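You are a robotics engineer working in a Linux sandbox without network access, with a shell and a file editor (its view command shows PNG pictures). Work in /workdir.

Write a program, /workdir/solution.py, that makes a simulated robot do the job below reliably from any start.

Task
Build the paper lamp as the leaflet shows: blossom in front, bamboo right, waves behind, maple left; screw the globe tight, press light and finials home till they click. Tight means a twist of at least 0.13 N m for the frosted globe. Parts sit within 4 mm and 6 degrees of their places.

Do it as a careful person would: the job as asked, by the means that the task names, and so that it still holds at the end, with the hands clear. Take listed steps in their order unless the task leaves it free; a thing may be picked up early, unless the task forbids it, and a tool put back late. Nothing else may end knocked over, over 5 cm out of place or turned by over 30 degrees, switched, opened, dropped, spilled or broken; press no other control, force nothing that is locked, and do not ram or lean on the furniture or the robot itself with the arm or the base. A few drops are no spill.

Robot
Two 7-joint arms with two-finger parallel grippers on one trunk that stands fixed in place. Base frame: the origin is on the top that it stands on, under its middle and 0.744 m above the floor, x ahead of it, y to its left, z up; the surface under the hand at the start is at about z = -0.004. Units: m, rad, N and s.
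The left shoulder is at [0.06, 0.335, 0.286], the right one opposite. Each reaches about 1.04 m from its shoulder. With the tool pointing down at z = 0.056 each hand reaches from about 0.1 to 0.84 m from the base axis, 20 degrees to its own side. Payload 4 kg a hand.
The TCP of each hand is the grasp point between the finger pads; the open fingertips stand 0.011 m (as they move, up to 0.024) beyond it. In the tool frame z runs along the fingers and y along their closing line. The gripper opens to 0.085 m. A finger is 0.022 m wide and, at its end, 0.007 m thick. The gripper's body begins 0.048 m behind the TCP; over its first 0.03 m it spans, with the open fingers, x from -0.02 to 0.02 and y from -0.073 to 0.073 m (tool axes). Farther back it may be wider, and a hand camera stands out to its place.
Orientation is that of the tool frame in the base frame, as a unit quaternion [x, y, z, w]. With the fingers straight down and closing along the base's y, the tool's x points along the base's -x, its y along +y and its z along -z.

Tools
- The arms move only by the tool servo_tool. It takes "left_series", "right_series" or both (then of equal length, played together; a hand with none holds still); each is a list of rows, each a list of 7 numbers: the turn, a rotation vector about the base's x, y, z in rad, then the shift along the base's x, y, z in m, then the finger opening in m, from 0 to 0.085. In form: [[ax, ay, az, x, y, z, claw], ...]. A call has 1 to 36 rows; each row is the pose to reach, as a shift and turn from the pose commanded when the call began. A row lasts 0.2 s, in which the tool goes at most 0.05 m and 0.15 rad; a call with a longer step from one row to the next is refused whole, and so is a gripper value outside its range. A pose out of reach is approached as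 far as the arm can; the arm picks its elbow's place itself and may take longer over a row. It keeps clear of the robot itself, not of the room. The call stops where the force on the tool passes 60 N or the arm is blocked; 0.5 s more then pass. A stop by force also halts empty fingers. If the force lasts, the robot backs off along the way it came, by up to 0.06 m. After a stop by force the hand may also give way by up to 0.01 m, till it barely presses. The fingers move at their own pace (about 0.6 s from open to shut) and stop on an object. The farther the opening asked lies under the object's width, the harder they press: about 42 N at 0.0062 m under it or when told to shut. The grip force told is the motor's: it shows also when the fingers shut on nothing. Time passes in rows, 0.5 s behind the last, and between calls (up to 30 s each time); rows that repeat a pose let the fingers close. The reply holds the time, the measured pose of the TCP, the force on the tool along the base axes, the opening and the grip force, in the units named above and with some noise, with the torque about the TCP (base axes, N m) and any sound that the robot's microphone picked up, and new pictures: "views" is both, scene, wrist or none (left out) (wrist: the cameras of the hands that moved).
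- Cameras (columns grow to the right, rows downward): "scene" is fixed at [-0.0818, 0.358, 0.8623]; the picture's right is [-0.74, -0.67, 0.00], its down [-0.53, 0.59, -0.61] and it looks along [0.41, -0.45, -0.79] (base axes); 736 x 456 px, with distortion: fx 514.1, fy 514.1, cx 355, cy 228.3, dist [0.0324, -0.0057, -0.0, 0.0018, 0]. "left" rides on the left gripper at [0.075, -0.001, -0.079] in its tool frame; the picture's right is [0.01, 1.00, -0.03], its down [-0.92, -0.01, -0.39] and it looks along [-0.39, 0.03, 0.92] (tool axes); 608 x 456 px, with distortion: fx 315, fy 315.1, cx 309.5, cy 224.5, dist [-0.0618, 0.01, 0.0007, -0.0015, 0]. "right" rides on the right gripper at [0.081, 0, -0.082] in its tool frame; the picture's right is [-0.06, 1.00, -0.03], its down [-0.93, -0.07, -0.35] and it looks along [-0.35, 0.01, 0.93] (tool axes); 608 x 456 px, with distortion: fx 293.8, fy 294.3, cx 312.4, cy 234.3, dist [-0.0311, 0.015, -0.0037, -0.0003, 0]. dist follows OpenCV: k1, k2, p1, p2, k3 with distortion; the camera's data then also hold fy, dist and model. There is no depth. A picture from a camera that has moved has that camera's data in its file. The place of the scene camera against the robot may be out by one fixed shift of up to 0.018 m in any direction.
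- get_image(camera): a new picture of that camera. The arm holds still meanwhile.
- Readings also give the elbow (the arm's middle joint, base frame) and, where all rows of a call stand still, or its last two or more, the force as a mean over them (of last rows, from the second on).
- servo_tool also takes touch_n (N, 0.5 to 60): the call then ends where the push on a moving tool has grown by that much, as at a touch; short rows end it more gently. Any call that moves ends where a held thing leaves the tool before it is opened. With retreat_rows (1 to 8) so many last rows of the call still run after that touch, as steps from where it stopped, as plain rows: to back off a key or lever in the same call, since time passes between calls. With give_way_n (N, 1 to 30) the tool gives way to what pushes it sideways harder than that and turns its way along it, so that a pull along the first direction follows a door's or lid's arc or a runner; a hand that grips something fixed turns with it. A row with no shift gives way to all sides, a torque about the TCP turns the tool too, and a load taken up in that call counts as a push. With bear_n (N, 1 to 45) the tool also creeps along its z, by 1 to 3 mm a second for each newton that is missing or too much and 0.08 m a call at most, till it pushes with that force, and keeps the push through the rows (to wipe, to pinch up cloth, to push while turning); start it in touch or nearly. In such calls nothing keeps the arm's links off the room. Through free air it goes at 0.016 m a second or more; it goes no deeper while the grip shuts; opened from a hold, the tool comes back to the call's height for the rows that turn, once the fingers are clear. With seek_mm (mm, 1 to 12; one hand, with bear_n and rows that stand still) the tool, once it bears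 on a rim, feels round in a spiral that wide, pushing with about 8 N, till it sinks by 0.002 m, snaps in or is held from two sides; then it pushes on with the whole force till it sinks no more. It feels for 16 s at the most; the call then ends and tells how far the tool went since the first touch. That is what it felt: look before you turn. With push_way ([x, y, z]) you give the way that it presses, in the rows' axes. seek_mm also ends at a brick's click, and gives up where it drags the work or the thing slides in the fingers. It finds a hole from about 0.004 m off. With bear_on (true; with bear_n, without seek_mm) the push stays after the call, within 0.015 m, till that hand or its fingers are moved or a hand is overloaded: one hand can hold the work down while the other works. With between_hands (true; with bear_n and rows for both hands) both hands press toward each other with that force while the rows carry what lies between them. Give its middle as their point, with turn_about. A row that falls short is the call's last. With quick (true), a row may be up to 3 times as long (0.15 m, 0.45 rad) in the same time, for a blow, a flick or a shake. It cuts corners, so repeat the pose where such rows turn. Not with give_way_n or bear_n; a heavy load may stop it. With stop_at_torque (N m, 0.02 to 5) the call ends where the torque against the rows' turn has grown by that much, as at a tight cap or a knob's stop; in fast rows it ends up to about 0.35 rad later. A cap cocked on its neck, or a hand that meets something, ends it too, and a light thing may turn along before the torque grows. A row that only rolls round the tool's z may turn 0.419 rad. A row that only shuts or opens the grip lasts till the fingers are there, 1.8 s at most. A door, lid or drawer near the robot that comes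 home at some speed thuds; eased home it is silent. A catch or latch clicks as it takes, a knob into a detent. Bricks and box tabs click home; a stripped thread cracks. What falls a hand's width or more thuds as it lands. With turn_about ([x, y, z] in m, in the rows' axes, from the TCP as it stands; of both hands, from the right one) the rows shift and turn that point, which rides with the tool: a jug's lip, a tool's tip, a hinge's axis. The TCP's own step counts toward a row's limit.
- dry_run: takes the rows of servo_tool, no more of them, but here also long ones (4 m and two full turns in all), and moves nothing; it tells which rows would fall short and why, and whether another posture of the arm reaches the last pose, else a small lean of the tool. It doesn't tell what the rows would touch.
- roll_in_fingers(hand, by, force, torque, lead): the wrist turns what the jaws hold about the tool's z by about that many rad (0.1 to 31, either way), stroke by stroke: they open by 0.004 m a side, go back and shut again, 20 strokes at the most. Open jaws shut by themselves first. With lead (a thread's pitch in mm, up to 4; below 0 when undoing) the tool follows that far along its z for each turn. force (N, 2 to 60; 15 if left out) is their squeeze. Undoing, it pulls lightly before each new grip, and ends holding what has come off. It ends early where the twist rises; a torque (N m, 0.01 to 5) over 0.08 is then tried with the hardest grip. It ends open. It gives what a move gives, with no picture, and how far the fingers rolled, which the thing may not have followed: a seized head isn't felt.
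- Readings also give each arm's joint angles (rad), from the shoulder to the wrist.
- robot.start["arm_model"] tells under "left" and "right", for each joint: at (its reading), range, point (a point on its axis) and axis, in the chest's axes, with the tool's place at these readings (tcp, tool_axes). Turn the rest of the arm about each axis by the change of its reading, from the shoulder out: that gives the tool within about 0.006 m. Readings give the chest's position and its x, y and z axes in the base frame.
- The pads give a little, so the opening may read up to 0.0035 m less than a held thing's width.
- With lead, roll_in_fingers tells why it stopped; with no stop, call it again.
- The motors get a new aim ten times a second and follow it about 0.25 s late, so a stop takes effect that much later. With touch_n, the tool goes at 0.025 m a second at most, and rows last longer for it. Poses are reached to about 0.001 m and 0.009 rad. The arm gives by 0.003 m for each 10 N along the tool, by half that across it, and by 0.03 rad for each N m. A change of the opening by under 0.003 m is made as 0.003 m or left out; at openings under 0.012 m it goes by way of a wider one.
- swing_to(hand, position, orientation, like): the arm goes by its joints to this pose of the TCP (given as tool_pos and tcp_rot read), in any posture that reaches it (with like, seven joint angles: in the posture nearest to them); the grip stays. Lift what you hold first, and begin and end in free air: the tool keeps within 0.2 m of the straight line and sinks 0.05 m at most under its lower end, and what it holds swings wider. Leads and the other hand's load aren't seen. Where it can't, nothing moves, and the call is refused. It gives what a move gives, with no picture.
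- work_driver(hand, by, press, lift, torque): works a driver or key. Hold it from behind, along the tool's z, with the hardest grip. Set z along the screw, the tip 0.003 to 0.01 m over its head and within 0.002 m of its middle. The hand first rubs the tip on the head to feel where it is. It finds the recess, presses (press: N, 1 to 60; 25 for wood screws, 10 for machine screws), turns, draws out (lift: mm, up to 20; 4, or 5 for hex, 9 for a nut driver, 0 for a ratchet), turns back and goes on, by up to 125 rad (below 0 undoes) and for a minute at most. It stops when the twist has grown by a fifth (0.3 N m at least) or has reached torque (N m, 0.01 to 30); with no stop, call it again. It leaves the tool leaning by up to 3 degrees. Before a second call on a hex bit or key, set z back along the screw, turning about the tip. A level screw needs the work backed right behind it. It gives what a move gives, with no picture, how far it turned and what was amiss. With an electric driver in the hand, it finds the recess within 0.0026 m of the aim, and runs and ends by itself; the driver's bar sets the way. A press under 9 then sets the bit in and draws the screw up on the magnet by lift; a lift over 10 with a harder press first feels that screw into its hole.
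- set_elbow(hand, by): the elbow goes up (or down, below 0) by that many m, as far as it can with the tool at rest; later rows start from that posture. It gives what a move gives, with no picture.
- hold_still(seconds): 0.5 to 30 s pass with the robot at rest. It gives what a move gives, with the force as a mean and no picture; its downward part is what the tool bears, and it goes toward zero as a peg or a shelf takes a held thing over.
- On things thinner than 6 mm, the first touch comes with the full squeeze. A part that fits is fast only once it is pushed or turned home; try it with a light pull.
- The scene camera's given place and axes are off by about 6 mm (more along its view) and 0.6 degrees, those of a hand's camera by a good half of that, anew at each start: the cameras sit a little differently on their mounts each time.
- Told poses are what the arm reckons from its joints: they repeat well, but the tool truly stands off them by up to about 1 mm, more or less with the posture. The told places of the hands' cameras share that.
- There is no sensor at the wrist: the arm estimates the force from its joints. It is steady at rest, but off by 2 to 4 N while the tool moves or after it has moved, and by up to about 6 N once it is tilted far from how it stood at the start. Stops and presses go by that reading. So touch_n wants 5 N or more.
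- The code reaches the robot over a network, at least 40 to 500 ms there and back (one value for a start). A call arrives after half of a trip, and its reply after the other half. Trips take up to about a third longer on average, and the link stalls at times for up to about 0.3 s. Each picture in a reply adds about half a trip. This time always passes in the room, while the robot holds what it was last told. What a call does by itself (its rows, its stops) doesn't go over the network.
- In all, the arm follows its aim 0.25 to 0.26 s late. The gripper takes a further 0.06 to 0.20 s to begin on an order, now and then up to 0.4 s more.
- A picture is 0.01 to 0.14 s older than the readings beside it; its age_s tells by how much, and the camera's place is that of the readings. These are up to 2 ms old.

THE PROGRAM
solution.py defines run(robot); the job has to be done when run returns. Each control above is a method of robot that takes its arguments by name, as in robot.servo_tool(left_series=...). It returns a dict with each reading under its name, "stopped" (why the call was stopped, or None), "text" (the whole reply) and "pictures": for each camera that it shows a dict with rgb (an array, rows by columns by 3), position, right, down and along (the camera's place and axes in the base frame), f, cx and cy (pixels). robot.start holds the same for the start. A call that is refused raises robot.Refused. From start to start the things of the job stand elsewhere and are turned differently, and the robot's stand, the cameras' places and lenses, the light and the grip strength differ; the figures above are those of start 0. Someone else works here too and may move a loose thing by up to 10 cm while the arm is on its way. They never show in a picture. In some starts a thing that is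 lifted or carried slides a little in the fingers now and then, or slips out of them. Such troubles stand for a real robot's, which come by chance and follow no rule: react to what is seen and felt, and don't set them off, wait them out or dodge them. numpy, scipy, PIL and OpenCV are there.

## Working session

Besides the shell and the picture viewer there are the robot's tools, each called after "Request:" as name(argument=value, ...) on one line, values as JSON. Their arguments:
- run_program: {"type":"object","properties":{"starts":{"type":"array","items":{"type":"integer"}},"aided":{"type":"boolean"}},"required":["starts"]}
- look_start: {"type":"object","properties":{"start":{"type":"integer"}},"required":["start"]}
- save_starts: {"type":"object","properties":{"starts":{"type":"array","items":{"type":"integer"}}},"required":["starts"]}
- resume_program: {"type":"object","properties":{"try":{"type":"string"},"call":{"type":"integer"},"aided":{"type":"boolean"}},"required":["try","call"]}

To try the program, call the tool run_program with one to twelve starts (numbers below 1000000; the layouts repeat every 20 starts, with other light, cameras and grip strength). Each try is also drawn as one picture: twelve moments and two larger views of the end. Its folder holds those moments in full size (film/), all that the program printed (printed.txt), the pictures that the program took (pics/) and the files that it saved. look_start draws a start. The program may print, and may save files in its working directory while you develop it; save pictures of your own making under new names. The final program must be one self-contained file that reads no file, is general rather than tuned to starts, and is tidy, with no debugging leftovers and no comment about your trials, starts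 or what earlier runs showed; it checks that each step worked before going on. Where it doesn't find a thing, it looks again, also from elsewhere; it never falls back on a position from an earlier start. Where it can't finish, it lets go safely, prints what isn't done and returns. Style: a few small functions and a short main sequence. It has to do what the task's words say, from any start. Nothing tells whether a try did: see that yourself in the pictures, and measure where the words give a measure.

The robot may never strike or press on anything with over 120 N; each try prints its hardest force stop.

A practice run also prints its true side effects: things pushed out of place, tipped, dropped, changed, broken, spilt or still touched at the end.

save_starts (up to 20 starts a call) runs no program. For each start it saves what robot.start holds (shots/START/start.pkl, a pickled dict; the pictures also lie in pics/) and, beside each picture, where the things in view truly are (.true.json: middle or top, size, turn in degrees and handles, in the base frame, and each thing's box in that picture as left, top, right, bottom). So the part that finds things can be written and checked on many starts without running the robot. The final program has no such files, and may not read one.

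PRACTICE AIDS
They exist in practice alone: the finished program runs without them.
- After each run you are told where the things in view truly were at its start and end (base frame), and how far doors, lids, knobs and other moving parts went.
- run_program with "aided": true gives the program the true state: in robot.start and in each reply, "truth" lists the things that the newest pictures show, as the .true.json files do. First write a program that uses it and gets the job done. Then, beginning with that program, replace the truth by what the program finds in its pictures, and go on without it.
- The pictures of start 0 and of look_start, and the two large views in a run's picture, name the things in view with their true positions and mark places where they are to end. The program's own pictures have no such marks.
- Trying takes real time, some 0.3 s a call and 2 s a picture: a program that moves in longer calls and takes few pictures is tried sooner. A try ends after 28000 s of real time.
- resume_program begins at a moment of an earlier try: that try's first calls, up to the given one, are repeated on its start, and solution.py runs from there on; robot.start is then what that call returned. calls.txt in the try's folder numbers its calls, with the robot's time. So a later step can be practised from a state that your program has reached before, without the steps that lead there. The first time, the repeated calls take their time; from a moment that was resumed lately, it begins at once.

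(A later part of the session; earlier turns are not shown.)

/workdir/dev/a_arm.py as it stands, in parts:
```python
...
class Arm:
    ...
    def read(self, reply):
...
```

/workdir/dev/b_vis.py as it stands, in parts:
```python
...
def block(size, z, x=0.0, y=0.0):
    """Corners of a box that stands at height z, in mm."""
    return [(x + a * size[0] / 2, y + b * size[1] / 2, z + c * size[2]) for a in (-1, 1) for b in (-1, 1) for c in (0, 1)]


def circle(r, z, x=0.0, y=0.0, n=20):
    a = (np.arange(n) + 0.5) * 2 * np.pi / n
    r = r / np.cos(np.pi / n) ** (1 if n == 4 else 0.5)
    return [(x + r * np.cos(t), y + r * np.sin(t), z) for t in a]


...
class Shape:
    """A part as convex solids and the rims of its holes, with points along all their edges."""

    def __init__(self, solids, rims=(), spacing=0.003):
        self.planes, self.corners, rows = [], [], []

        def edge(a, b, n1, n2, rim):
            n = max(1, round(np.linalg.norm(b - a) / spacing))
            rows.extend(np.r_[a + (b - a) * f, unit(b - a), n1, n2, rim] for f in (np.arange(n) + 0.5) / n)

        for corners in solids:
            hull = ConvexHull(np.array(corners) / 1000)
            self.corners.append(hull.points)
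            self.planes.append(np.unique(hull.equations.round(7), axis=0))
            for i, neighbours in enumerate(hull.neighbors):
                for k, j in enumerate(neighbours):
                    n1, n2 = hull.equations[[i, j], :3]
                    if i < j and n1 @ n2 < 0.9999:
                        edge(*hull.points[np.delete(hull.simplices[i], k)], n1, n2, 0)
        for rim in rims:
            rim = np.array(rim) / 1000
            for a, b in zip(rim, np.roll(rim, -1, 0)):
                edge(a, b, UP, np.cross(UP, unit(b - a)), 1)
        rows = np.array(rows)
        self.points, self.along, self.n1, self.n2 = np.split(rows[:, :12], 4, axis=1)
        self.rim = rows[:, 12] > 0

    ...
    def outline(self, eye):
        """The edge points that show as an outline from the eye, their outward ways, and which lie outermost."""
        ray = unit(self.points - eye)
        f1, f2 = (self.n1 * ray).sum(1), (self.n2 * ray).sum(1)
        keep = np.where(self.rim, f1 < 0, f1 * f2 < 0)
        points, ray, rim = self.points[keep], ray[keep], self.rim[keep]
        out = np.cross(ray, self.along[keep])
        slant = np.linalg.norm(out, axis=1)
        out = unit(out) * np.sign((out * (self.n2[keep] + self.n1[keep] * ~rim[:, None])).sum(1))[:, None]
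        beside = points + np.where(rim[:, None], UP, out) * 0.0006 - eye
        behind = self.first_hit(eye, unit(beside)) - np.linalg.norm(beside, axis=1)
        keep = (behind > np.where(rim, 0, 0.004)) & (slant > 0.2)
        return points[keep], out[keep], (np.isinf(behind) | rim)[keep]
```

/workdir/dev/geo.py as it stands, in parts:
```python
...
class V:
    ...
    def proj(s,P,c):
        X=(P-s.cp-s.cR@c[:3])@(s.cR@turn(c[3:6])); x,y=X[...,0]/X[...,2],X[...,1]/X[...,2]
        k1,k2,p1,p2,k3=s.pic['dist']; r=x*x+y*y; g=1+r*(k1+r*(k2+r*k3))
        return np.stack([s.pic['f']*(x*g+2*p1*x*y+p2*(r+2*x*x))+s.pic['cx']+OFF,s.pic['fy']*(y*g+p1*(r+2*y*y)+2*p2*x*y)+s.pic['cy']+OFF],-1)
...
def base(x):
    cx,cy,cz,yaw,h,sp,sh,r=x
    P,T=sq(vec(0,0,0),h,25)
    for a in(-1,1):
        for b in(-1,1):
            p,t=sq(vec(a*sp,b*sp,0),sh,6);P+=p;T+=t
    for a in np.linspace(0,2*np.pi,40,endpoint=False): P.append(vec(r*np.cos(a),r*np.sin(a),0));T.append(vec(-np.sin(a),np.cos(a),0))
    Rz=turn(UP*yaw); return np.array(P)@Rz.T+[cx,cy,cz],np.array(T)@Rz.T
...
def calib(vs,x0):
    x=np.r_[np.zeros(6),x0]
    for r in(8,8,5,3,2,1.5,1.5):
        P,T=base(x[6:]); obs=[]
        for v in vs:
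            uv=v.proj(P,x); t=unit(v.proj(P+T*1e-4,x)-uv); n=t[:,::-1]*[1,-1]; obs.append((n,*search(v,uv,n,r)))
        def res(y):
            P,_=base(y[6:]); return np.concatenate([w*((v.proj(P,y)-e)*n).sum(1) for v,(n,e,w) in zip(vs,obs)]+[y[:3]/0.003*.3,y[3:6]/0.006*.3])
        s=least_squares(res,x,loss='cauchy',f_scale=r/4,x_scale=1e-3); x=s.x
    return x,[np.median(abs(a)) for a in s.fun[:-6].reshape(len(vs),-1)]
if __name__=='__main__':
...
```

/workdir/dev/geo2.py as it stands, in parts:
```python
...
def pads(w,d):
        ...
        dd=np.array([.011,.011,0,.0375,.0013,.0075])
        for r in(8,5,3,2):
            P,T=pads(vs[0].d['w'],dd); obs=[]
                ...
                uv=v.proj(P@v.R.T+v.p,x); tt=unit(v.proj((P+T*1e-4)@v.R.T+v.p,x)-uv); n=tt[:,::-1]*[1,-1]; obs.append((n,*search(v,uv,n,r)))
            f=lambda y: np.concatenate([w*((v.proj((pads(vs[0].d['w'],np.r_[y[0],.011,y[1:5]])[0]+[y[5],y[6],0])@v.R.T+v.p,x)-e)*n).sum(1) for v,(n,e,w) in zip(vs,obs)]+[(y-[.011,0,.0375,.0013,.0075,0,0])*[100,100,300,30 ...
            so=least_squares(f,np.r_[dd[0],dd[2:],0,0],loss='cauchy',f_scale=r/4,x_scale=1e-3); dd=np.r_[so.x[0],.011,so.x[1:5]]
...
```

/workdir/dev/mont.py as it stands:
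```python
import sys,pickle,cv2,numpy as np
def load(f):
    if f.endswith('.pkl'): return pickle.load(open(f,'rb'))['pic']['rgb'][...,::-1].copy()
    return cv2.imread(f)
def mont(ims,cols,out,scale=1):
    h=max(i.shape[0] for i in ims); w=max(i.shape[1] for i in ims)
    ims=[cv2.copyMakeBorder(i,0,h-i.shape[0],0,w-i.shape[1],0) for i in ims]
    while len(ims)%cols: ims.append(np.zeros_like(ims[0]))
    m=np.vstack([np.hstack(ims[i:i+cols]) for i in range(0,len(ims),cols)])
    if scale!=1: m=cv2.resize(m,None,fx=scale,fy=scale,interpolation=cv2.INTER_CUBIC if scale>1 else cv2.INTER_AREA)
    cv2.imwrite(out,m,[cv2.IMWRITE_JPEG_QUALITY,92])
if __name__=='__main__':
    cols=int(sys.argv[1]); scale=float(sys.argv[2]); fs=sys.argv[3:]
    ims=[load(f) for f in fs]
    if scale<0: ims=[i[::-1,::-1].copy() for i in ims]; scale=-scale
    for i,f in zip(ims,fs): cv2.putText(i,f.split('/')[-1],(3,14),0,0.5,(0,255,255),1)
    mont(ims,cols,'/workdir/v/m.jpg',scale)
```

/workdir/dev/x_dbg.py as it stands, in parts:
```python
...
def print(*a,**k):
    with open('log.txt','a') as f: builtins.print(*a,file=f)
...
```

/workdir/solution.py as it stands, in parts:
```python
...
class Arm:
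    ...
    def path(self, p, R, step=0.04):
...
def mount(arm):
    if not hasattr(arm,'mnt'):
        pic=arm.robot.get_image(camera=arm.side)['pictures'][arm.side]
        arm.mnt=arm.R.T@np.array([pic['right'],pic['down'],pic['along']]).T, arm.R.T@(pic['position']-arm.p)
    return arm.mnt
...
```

```bash
cd /workdir && sed -i 's/+\[y\[:3\]\/0.003\*.3,y\[3:6\]\/0.006\*.3\])/+[y[:3]\/0.003*.03,y[3:6]\/0.006*.03,np.repeat((y[8]-x0[2])*200,100)])/; s/s.fun\[:-6\]/s.fun[:-106]/' dev/geo.py && python3 dev/geo2.py 2.2 v | cut -c1-110 | tail -13; python3 -c "
import pickle,glob
print([pickle.load(open(f,'rb'))['w'] for f in sorted(glob.glob('runs/007*/lcal0.pkl'))])"
```

```text
109 l [-0.47  0.39 -0.   -0.35 50.05  9.51 18.57  9.94 -0.13 34.84  4.05  8.2  -2.12 -0.41]
109 r [ 0.41  0.11 -0.01 -0.21 50.07  9.53 18.56 17.72  3.23 36.85  3.43  8.08  0.29  0.16]
110 l [-0.45  0.53 -0.02 -0.14 50.08  9.51 18.6  20.07  3.39 36.43  4.14  9.83 -1.56  0.17]
110 r [ 0.21  0.41  0.    0.07 50.04  9.51 18.57 23.74  5.81 39.24  4.97 10.89  0.11  0.07]
111 l [-0.4  -0.09  0.03 -0.28 49.97  9.5  18.52 15.73  2.18 37.05  2.76  8.38 -0.71  0.35]
111 r [ 0.11 -0.04 -0.   -0.46 50.06  9.5  18.56  0.9  -4.43 31.36  3.81  6.92  1.18  0.05]
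113 l [ 0.18 -0.18  0.02  0.23 50.09  9.51 18.57 24.28  6.28 39.7   2.69  9.73 -0.08 -0.06]
113 r [-0.6  -1.58 -0.02  0.2  50.07  9.51 18.6  17.27  3.22 35.23  2.72  8.69  1.94  0.07]
114 l [ 1.14  0.35  0.01 -0.69 50.12  9.53 18.56 20.77  4.31 37.99  2.8  15.01 -0.89  0.06]
114 r [ 0.56 -0.18  0.   -0.58 50.08  9.51 18.54 16.48  2.36 36.26  5.88 12.56  0.9   0.18]
   dx dy dz dsize pitch sock hole | tip dy len s0 s1 ox oy
 [-0.14  0.04 -0.   -0.31 50.07  9.51 18.57 17.11  2.6  36.64  3.37  8.99  0.65  0.07] 
 [0.71 0.66 0.01 0.26 0.08 0.02 0.03 5.57 2.48 2.1  1.06 1.69 2.6  0.17]
[0.0852, 0.0853, 0.0851, 0.0852, 0.0853, 0.0852, 0.0852, 0.0853, 0.0853, 0.0851, 0.0851, 0.0852]
```

```bash
cd /workdir && sed -i 's/\*\[100,100,300,300,300,100,100\]\])/*[100,100,300,300,300,100,100],np.repeat(y[1]*1000,100)])/; s/for r in(8,5,3,2):/for r in(10,10,8,8,5,5,3,3,2):/' dev/geo2.py && python3 - <<'E'
s=open('/workdir/dev/geo2.py').read()
s=s.replace("        post=[","""        v=vs[1]; im=cv2.resize((255*(v.pic['rgb'][260:440,100:520,::-1]/255.)**.6).astype(np.uint8),None,fx=2,fy=2)
        for u in v.proj((pads(v.d['w'],dd)[0]+[*so.x[5:7],0])@v.R.T+v.p,x): cv2.circle(im,(int((u[0]-100+.5)*2),int((u[1]-260+.5)*2)),1,(0,255,0),-1)
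        ims.append(im)
        post=[""").replace("out=[]","out=[];ims=[]")+"from mont import mont\nmont(ims[-6:],2,'/workdir/v/m.jpg')\n"
open('/workdir/dev/geo2.py','w').write(s)
E
python3 dev/geo2.py 2.2 v | cut -c1-6,50-110 | tail -13
```

```text
109 l 10.12 -0.   37.38  1.68 10.87  0.1  -0.55]
109 r 10.33  0.02 37.35  1.63  6.61  0.08  0.08]
110 l 11.16  0.01 37.26  1.79 10.53  0.34  0.56]
110 r 11.47  0.01 37.37  1.67  6.67  0.26  0.25]
111 l 11.05 -0.01 37.43  1.57 10.45  0.08  0.65]
111 r 10.93  0.01 37.33  1.65  6.59  0.07 -0.01]
113 l  9.86  0.02 37.32  1.58 10.2   0.81  0.21]
113 r 10.48  0.02 37.28  1.69  6.66 -0.18 -0.6 ]
114 l 10.92  0.01 37.41  1.62 10.51 -0.42  0.29]
114 r 11.1  -0.02 36.66  1.47 10.79 -0.97  0.2 ]
   dx  s1 ox oy
 [-0.1  0.01 37.37  1.64  6.68 -0.02  0.07] 
 [0.7122 0.19 1.93 0.39 0.34]
```

View /workdir/v/m.jpg

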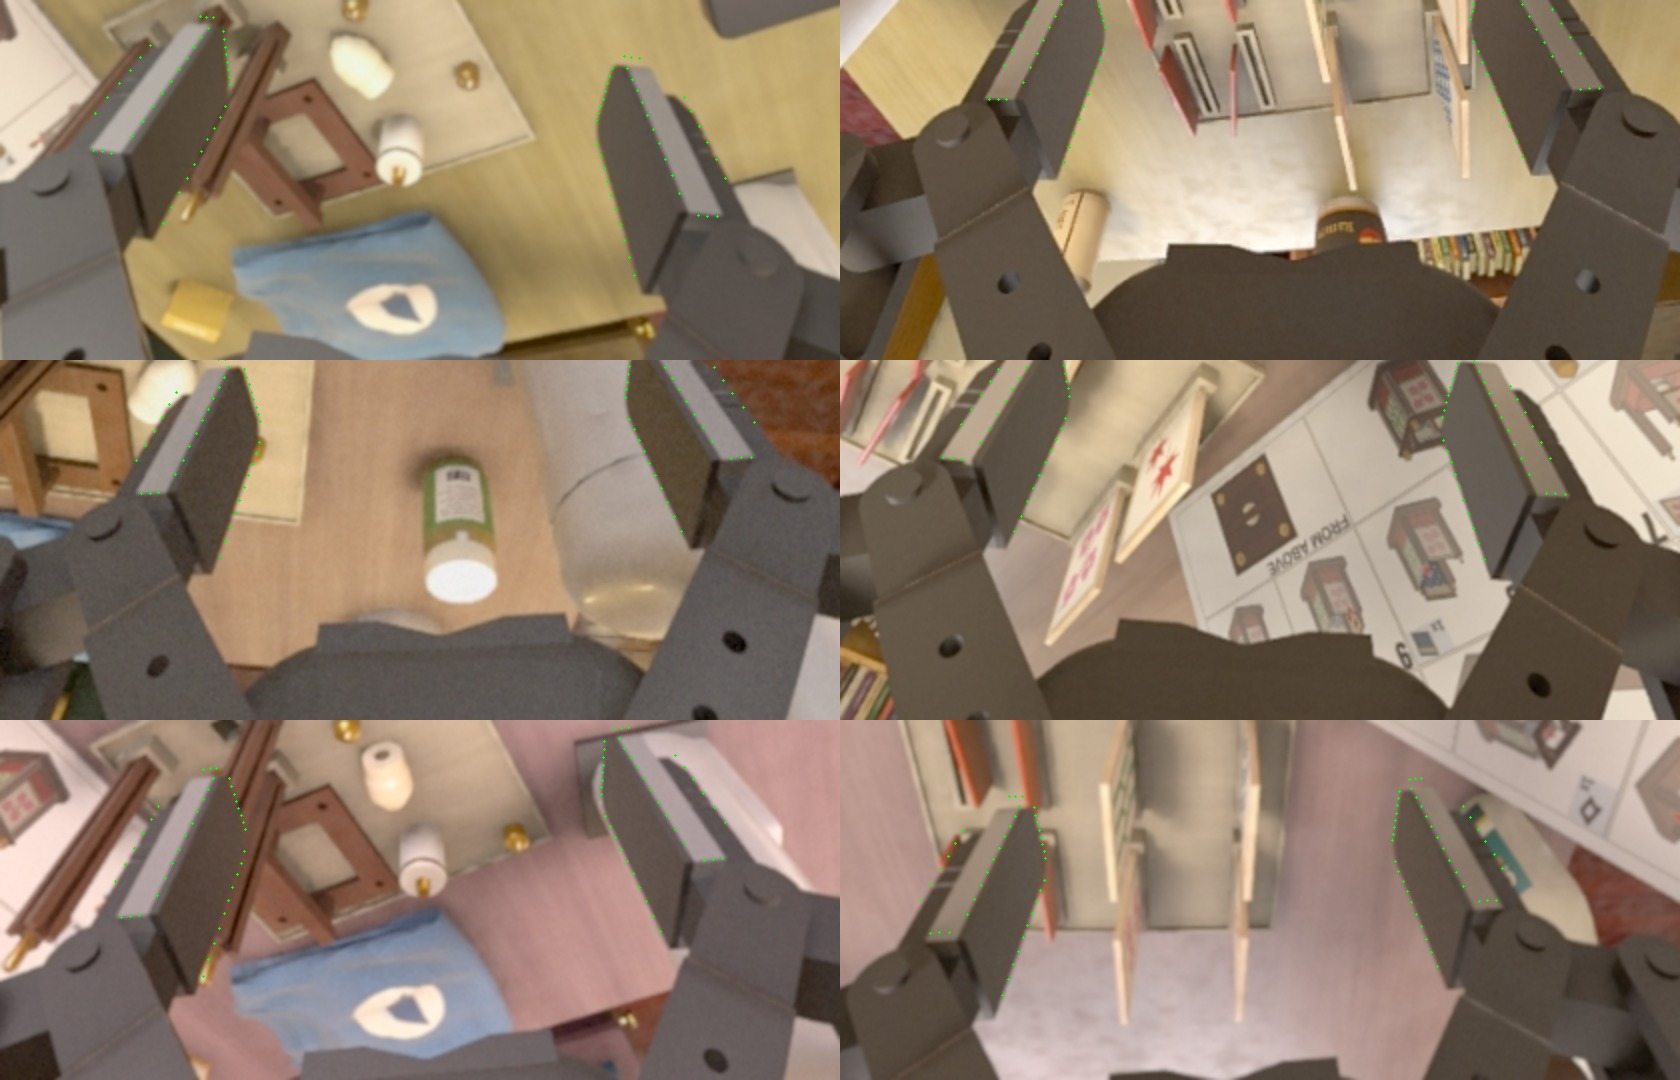

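```bash
cd /workdir
cat > dev/a_arm.py <<'E'
"""Builds the paper lamp as its leaflet shows, with the hand cameras as the only eyes."""
import itertools

import cv2
import numpy as np
from scipy.spatial import ConvexHull
from scipy.spatial.transform import Rotation

X, Y, UP = np.eye(3)
OPEN = 0.085


# ---------------------------------------------------------------- geometry

def vec(*v):
    return np.array(v, float)


def length(v):
    return np.linalg.norm(v, axis=-1)


def unit(v):
    return v / (length(v)[..., None] + 1e-12)


def turn(v):
    return Rotation.from_rotvec(v).as_matrix()


def rotvec(R):
    return cv2.Rodrigues(R)[0].ravel()


def wrap(a, period=2 * np.pi):
    return (a + period / 2) % period - period / 2


def arc(a, b):
    """Rotation vector of the shortest turn from direction a to direction b."""
    c = np.cross(a, b)
    return unit(c) * np.arctan2(length(c), a @ b)


class Pose:
    def __init__(self, p=(0, 0, 0), R=np.eye(3)):
        self.p, self.R = np.array(p, float), R

    def __matmul__(self, other):
        return Pose(self(other.p), self.R @ other.R)

    def __call__(self, points):
        return np.asarray(points) @ self.R.T + self.p

    def __add__(self, shift):
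        return Pose(self.p + shift, self.R)

    @property
    def inv(self):
        return Pose(-self.p @ self.R, self.R.T)

    def nudged(self, twist):
        return self @ Pose(twist[:3], turn(twist[3:6]))


def down(yaw=0.0, lean=(0, 0, 0)):
    """Tool axes with the fingers down, turned by yaw and then leant."""
    return turn(lean) @ turn(UP * yaw) @ np.diag([-1.0, 1.0, -1.0])


def yaw_and_lean(R):
    lean = arc(-UP, R[:, 2])
    y = turn(-lean) @ R[:, 1]
    return np.arctan2(-y[0], y[1]), lean


def fingertip(opening):
    """How far the fingertips stand beyond the TCP."""
    return np.sqrt(0.0572**2 - (opening / 2 - 0.0053)**2) - 0.0326
E
git init -q . 2>/dev/null; cp runs/007_start101/solution.py dev/old_arm_e5.py
python3 - <<'E'
s=open('/workdir/dev/b_vis.py').read()
s=s.replace("def __init__(self, solids, rims=(), spacing=0.003):","def __init__(self, scale, solids, rims=(), spacing=0.003):").replace("np.array(corners) / 1000","np.array(corners) * scale / 1000").replace("np.array(rim) / 1000","np.array(rim) * scale / 1000")
s=s.replace("np.linalg.norm(b - a)","length(b - a)").replace("np.linalg.norm(out, axis=1)","length(out)").replace("np.linalg.norm(beside, axis=1)","length(beside)")
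s+='''

CORNERS = [(1, -1), (1, 1), (-1, -1), (-1, 1)]


def base_shape(scale):
    holes = [circle(9.5, 30, 50 * a, 50 * b, n=4) for a, b in CORNERS] + [circle(18.55, 30, n=36)]
    shape = Shape(scale, [block((137.8, 137.8, 30), 0)], holes + [circle(68.9, 30, n=4)[::-1]])
    shape.n2[~shape.rim] = shape.n1[~shape.rim]
    return shape


# ---------------------------------------------------------------- seeing

def sample(image, uv):
    uv = uv.astype(np.float32)
    return cv2.remap(image, uv[..., 0], uv[..., 1], cv2.INTER_LINEAR)


class View:
    """A picture of a hand camera, in linear light."""

    def __init__(self, arm, picture):
        self.arm, self.tool, self.width, self.lens = arm, arm.tool, arm.width, picture
        self.image = cv2.GaussianBlur((picture["rgb"] / np.float32(255)) ** 2.2, (0, 0), 0.7) + 0.001
        self.clear = np.pad(np.ones(np.subtract(self.image.shape[:2], 8), np.float32), 4)
        tip, gap = fingertip(self.width), self.width / 2
        levels = [(0.0125, gap - 0.001, gap + 0.012, tip + 0.001), (0.0125, gap - 0.001, gap + 0.018, tip - 0.034),
                  (0.021, gap, gap + 0.034, tip - 0.04), (0.021, 0.008, 0.075, -0.06), (0.03, -0.01, 0.075, -0.061),
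                  (0.05, -0.01, 0.075, -0.07)]
        for side, pair in itertools.product((-1, 1), zip(levels, levels[1:])):
            corners = [(a * x, side * y, z) for x, *ys, z in pair for y in ys for a in (-1, 1)]
            self.paint(self.clear, self.tool(corners), 0)

    @property
    def camera(self):
        return self.tool @ self.arm.mount

    def project(self, points):
        local = self.camera.inv(points)
        x, y = np.moveaxis(local[..., :2] / np.maximum(local[..., 2:], 0.005), -1, 0)
        k1, k2, p1, p2, k3 = self.lens["dist"]
        r = np.minimum(x * x + y * y, 2.5)
        gain = 1 + r * (k1 + r * (k2 + r * k3)) + 2 * (p1 * y + p2 * x)
        return np.stack([self.lens["f"] * (x * gain + p2 * r) + self.lens["cx"] - 0.5,
                         self.lens["fy"] * (y * gain + p1 * r) + self.lens["cy"] - 0.5], -1)

    def paint(self, image, corners, value):
        cv2.fillConvexPoly(image, cv2.convexHull((self.project(corners) * 8).astype(np.int32)), value, shift=3)

    def across(self, points, out, steps):
        """Pixel size at each point, and the picture places along its outward way."""
        pixel = self.camera.inv(points)[:, 2] / self.lens["f"]
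        return pixel, self.project(points[:, None] + (out * pixel[:, None])[:, None] * steps[:, None])

    def edges(self, points, out, reach, inside=None):
        """How many pixels outward of each point its edge lies, how plain that edge is, and the pixel's size."""
        steps = np.arange(-reach - 3, reach + 3.1, 0.5)
        pixel, uv = self.across(points, out, steps)
        colour = sample(self.image, uv)
        slope = length(colour[:, 6:-4] - colour[:, 4:-6])
        left, peak, right = slope[:, :-2], slope[:, 1:-1], slope[:, 2:]
        plain = length(np.sqrt(colour[:, 9:-3]) - np.sqrt(colour[:, 3:-9]))
        plain = plain / (plain + 0.05) * ((peak >= left) & (peak > right))
        if inside is not None:
            plain = plain * inside(uv)
        best = np.arange(len(points)), np.argmax(plain * np.exp(-0.5 * (steps[6:-6] / reach)**2), 1)
        fine = (left - right)[best] / np.minimum((left - 2 * peak + right)[best], -1e-9)
        return steps[6:-6][best[1]] + 0.25 * np.clip(fine, -1, 1), plain[best], pixel

    def shows(self, points):
        return sample(self.clear, self.project(points)[None])[0] > 0.99


def twist_rows(pose, points, out):
    """How a small shift and turn of a pose move its points along their outward ways."""
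    out = out @ pose.R
    return np.hstack([out, np.cross(pose.inv(points), out)])


def robust_step(rows, misses, weights, spread, sofar, reach):
    """Least squares that discounts outliers; spread is how far each unknown may stray in all."""
    rows, step = rows * spread, np.zeros(len(spread))
    for _ in range(6):
        w = weights / (1 + ((misses - rows @ step) / (reach / 3))**2)
        step = np.linalg.solve((rows.T * w) @ rows + np.eye(len(step)), (rows.T * w) @ misses - sofar / (spread + 1e-12))
    return step * spread


def pad_edges(view):
    """Points on the sharp edges of the open finger pads, and the ways across them."""
    tip, gap, rows = fingertip(view.width), view.width / 2, []
    for side, f in itertools.product((-1, 1), np.linspace(0, 1, 8)):
        z = tip - 0.01 - 0.022 * f
        rows += [(0.014 * f - 0.007, side * gap, tip, *X), (-0.011, side * gap, z, *UP),
                 (0.011, side * (gap + 0.00164), z, *UP), (0.011, side * (gap + 0.00665), z, *UP),
                 (0.011, side * (gap + 0.0026 + 0.003 * f), tip - 0.0374, *Y)]
    points, along = np.split(np.array(rows), 2, axis=1)
    return view.tool(points), unit(np.cross(points - view.arm.mount.p, along)) @ view.tool.R.T


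def mount_from_pads(arm, views):
    """Shifts the camera's mount to where the pads' edges show best."""
    for step in (0.0012, 0.0004):
        shifts = np.array(list(itertools.product(range(-8, 9), range(-8, 9), range(-12, 13, 2)))) * step
        shifts, score = shifts @ turn(arc(UP, -unit(arm.mount.p))).T, 0
        for view in views:
            points, out = pad_edges(view)
            points = points - (shifts @ view.tool.R.T)[:, None]
            a, b = (np.log(sample(view.image, view.project(points + out * d)).sum(-1) + 0.003) for d in (-0.0007, 0.0007))
            score = score + np.minimum(np.abs(a - b), 0.8).sum(1)
        arm.mount = arm.mount + shifts[np.argmax(score)]


def calibrate(arm, views, base, scale):
    """Fits the camera's mount, the lamp base's pose and the kit's scale to views of the base and the pads."""
    spread, sofar = np.r_[[0.005] * 3, [0.01] * 3, [0.02] * 3, 0, 0, 0.2, 0.1], np.zeros(13)
    for reach in (8, 8, 6, 4, 3, 2, 1.5, 1.5):
        shape, found = base_shape(scale), []
        for view in views:
            local, out, _ = shape.outline(base.inv(view.camera.p))
            seen = view.shows(base(local))
            points, out = base(local[seen]), out[seen] @ base.R.T
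            growth = (out * (points - base(UP * 0.03 * scale))).sum(1)
            for points, out, own in ((points, out, np.c_[twist_rows(base, points, out), growth]), (*pad_edges(view), 0)):
                miss, plain, pixel = view.edges(points, out, reach if np.ndim(own) else 2)
                rows = np.c_[-twist_rows(view.camera, points, out), own + np.zeros((len(out), 7))] / pixel[:, None]
                found.append((rows, miss, plain))
        rows, miss, plain = map(np.concatenate, zip(*found))
        step = robust_step(rows, miss, plain, spread, sofar, reach)
        sofar += step
        arm.mount, base = arm.mount.nudged(step), base.nudged(step[6:]) + -UP * 0.03 * scale * step[12]
        scale *= 1 + step[12]
    return base, scale, np.mean((np.abs(miss) < 0.7) & (plain > 0.2))
'''
open('/workdir/dev/b_vis.py','w').write(s)
E
cat > dev/h.py <<'E'
# offline harness
import sys,pickle,glob,os,time
sys.path.insert(0,'/workdir/dev')
for _f in sorted(glob.glob('/workdir/dev/[a-g]_*.py')): exec(compile(open(_f).read(),_f,'exec'))
from mont import mont
np.set_printoptions(precision=2, suppress=True, linewidth=200)
class FakeArm: mount=None
def load_view(arm,f):
    d=pickle.load(open(f,'rb')); pic=d['pic']; arm.tool=Pose(d['p'],d['R']); arm.width=d['w']
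    cam=Pose(pic['position'],Rotation.from_matrix(np.array([pic['right'],pic['down'],pic['along']]).T).as_matrix())
    if arm.mount is None: arm.mount=arm.tool.inv@cam
    v=View(arm,pic); v.truth=d['truth']; v.name=f; v.told=arm.tool.inv@cam; return v
def tr(v,n): return [t for t in v.truth if n in t['name']]
def calibrated(d,side,redo=False):
    arm=FakeArm(); c=f'{d}/{side}_cal.cache'
    if os.path.exists(c) and not redo:
        m,b,s,q=pickle.load(open(c,'rb')); arm.mount=Pose(*m); return arm,Pose(*b),s,q
    vs=[load_view(arm,f) for f in sorted(glob.glob(f'{d}/{side}cal*.pkl')+glob.glob(f'{d}/{side}over.pkl'))]
    t=tr(vs[-1],'lamp base')[0]; mount_from_pads(arm,vs)
    b,s,q=calibrate(arm,vs,Pose([*t['centre'][:2],-0.004],turn(UP*wrap(np.radians(t['yaw']+2),np.pi/2))),t['size'][0]/.138*1.02)
    pickle.dump(((arm.mount.p,arm.mount.R),(b.p,b.R),s,q),open(c,'wb')); return arm,b,s,q
def overlay(v,items,centre=None,size=0.08,out=400):
    if centre is None: z=1; o=np.zeros(2); im=v.lens['rgb'][...,::-1]
    else:
        h=size/2*v.lens['f']/v.camera.inv(centre)[2]; o=v.project(centre)-h; z=out/2/h
        im=cv2.warpAffine(v.lens['rgb'][...,::-1].copy(),np.c_[np.eye(2)*z,-o*z],(out,out),flags=cv2.INTER_CUBIC)
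    im=(255*(im/255.)**.7).astype(np.uint8).copy()
    for sh,pose,*col in items:
        P,_,outer=sh.outline(pose.inv(v.camera.p))
        for u,k in zip((v.project(pose(P))-o)*z,outer): cv2.circle(im,(int(u[0]*8),int(u[1]*8)),8 if centre is not None else 4,col[0] if col else (0,255,0) if k else (255,255,0),-1,cv2.LINE_AA,3)
    return im
SETS=sorted(glob.glob('/workdir/runs/003*')+glob.glob('/workdir/runs/007*'))
E
cat > /tmp/t.py <<'E'
exec(open('/workdir/dev/h.py').read())
for d in SETS:
    o=[]
    for side in 'lr':
        t0=time.time(); arm,b,s,q=calibrated(d,side,True); t=tr(load_view(arm,f'{d}/{side}over.pkl'),'lamp base')[0]
        o+=[(b(UP*.03*s)-[*t['centre'][:2],t['foot_top_z'][1]])*1000,round(s*137.8-t['size'][0]*1000,2),round(q,2)]
    print(d[-3:],*o,round(time.time()-t0,1))
E
python3 /tmp/t.py
```

```text
rt0 [-0.16 -0.36 -0.36] -0.66 0.95 [-0.09 -0.76 -0.61] -0.16 0.92 0.7
rt1 [0.06 0.4  0.77] -0.71 0.96 [0.33 0.8  1.15] -0.67 0.95 0.7
rt2 [-0.4   0.4   0.39] -0.14 0.97 [-0.42  0.53 -1.3 ] 0.63 0.92 0.7
rt3 [-0.45  0.47  1.83] -0.67 0.96 [ 0.04 -0.65  1.19] -0.36 0.96 0.7
101 [ 0.88 -0.36 -0.7 ] 0.03 0.93 [0.04 0.51 0.17] -0.35 0.94 0.7
102 [-0.92  0.73  0.05] -0.3 0.94 [-0.37  0.93 -0.13] -0.08 0.93 0.7
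104 [-0.06 -0.34  0.96] -0.21 0.97 [-1.56 -1.81  2.38] -0.57 0.95 0.7
105 [-0.46  0.07  0.62] 0.07 0.94 [-0.09 -0.31  0.92] 0.0 0.96 0.7
106 [-0.18  0.69  1.41] -0.79 0.94 [-0.35 -0.23  0.61] -0.39 0.93 0.7
107 [0.54 0.23 0.07] -0.22 0.95 [-0.09  0.6   0.13] -0.07 0.96 0.7
108 [-0.14  0.06  0.44] -0.27 0.93 [-0.16  0.32  1.02] -0.28 0.9 0.7
109 [-0.44  0.97 -0.41] -0.44 0.92 [ 0.02  0.68 -0.25] -0.11 0.92 0.7
110 [0.11 0.23 1.37] -0.31 0.95 [ 0.34 -0.3   1.17] -0.02 0.93 0.7
111 [-0.31  0.36 -0.16] -0.17 0.93 [-0.32 -0.01  0.62] -0.46 0.98 0.7
113 [ 0.28 -0.38 -0.47] 0.25 0.94 [-0.71 -1.97 -0.4 ] 0.26 0.9 0.7
114 [1.05 0.6  0.8 ] -0.65 0.89 [ 0.17 -0.22  0.32] -0.47 0.92 0.7
```

```bash
cd /workdir && ls dev runs | head -100 && cat dev/a_arm.py
```

```text
dev:
a_arm.py
b_vis.py
crop.py
e1.py
e2.py
e3.py
e4.py
e5.py
geo.py
geo2.py
h.py
mont.py
old_arm_e5.py
x_dbg.py
xlib.py

runs:
002_start0
003_start0
003_start1
003_start2
003_start3
005_start0
006_start0
006_start20
007_start101
007_start102
007_start104
007_start105
007_start106
007_start107
007_start108
007_start109
007_start110
007_start111
007_start113
007_start114
"""Builds the paper lamp as its leaflet shows, with the hand cameras as the only eyes."""
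import itertools

import cv2
import numpy as np
from scipy.spatial import ConvexHull
from scipy.spatial.transform import Rotation

X, Y, UP = np.eye(3)
OPEN = 0.085


# ---------------------------------------------------------------- geometry

def vec(*v):
    return np.array(v, float)


def length(v):
    return np.linalg.norm(v, axis=-1)


def unit(v):
    return v / (length(v)[..., None] + 1e-12)


def turn(v):
    return Rotation.from_rotvec(v).as_matrix()


def rotvec(R):
    return cv2.Rodrigues(R)[0].ravel()


def wrap(a, period=2 * np.pi):
    return (a + period / 2) % period - period / 2


def arc(a, b):
    """Rotation vector of the shortest turn from direction a to direction b."""
    c = np.cross(a, b)
    return unit(c) * np.arctan2(length(c), a @ b)


class Pose:
    def __init__(self, p=(0, 0, 0), R=np.eye(3)):
        self.p, self.R = np.array(p, float), R

    def __matmul__(self, other):
        return Pose(self(other.p), self.R @ other.R)

    def __call__(self, points):
        return np.asarray(points) @ self.R.T + self.p

    def __add__(self, shift):
        return Pose(self.p + shift, self.R)

    @property
    def inv(self):
        return Pose(-self.p @ self.R, self.R.T)

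    def nudged(self, twist):
        return self @ Pose(twist[:3], turn(twist[3:6]))


def down(yaw=0.0, lean=(0, 0, 0)):
    """Tool axes with the fingers down, turned by yaw and then leant."""
    return turn(lean) @ turn(UP * yaw) @ np.diag([-1.0, 1.0, -1.0])


def yaw_and_lean(R):
    lean = arc(-UP, R[:, 2])
    y = turn(-lean) @ R[:, 1]
    return np.arctan2(-y[0], y[1]), lean


def fingertip(opening):
    """How far the fingertips stand beyond the TCP."""
    return np.sqrt(0.0572**2 - (opening / 2 - 0.0053)**2) - 0.0326
```

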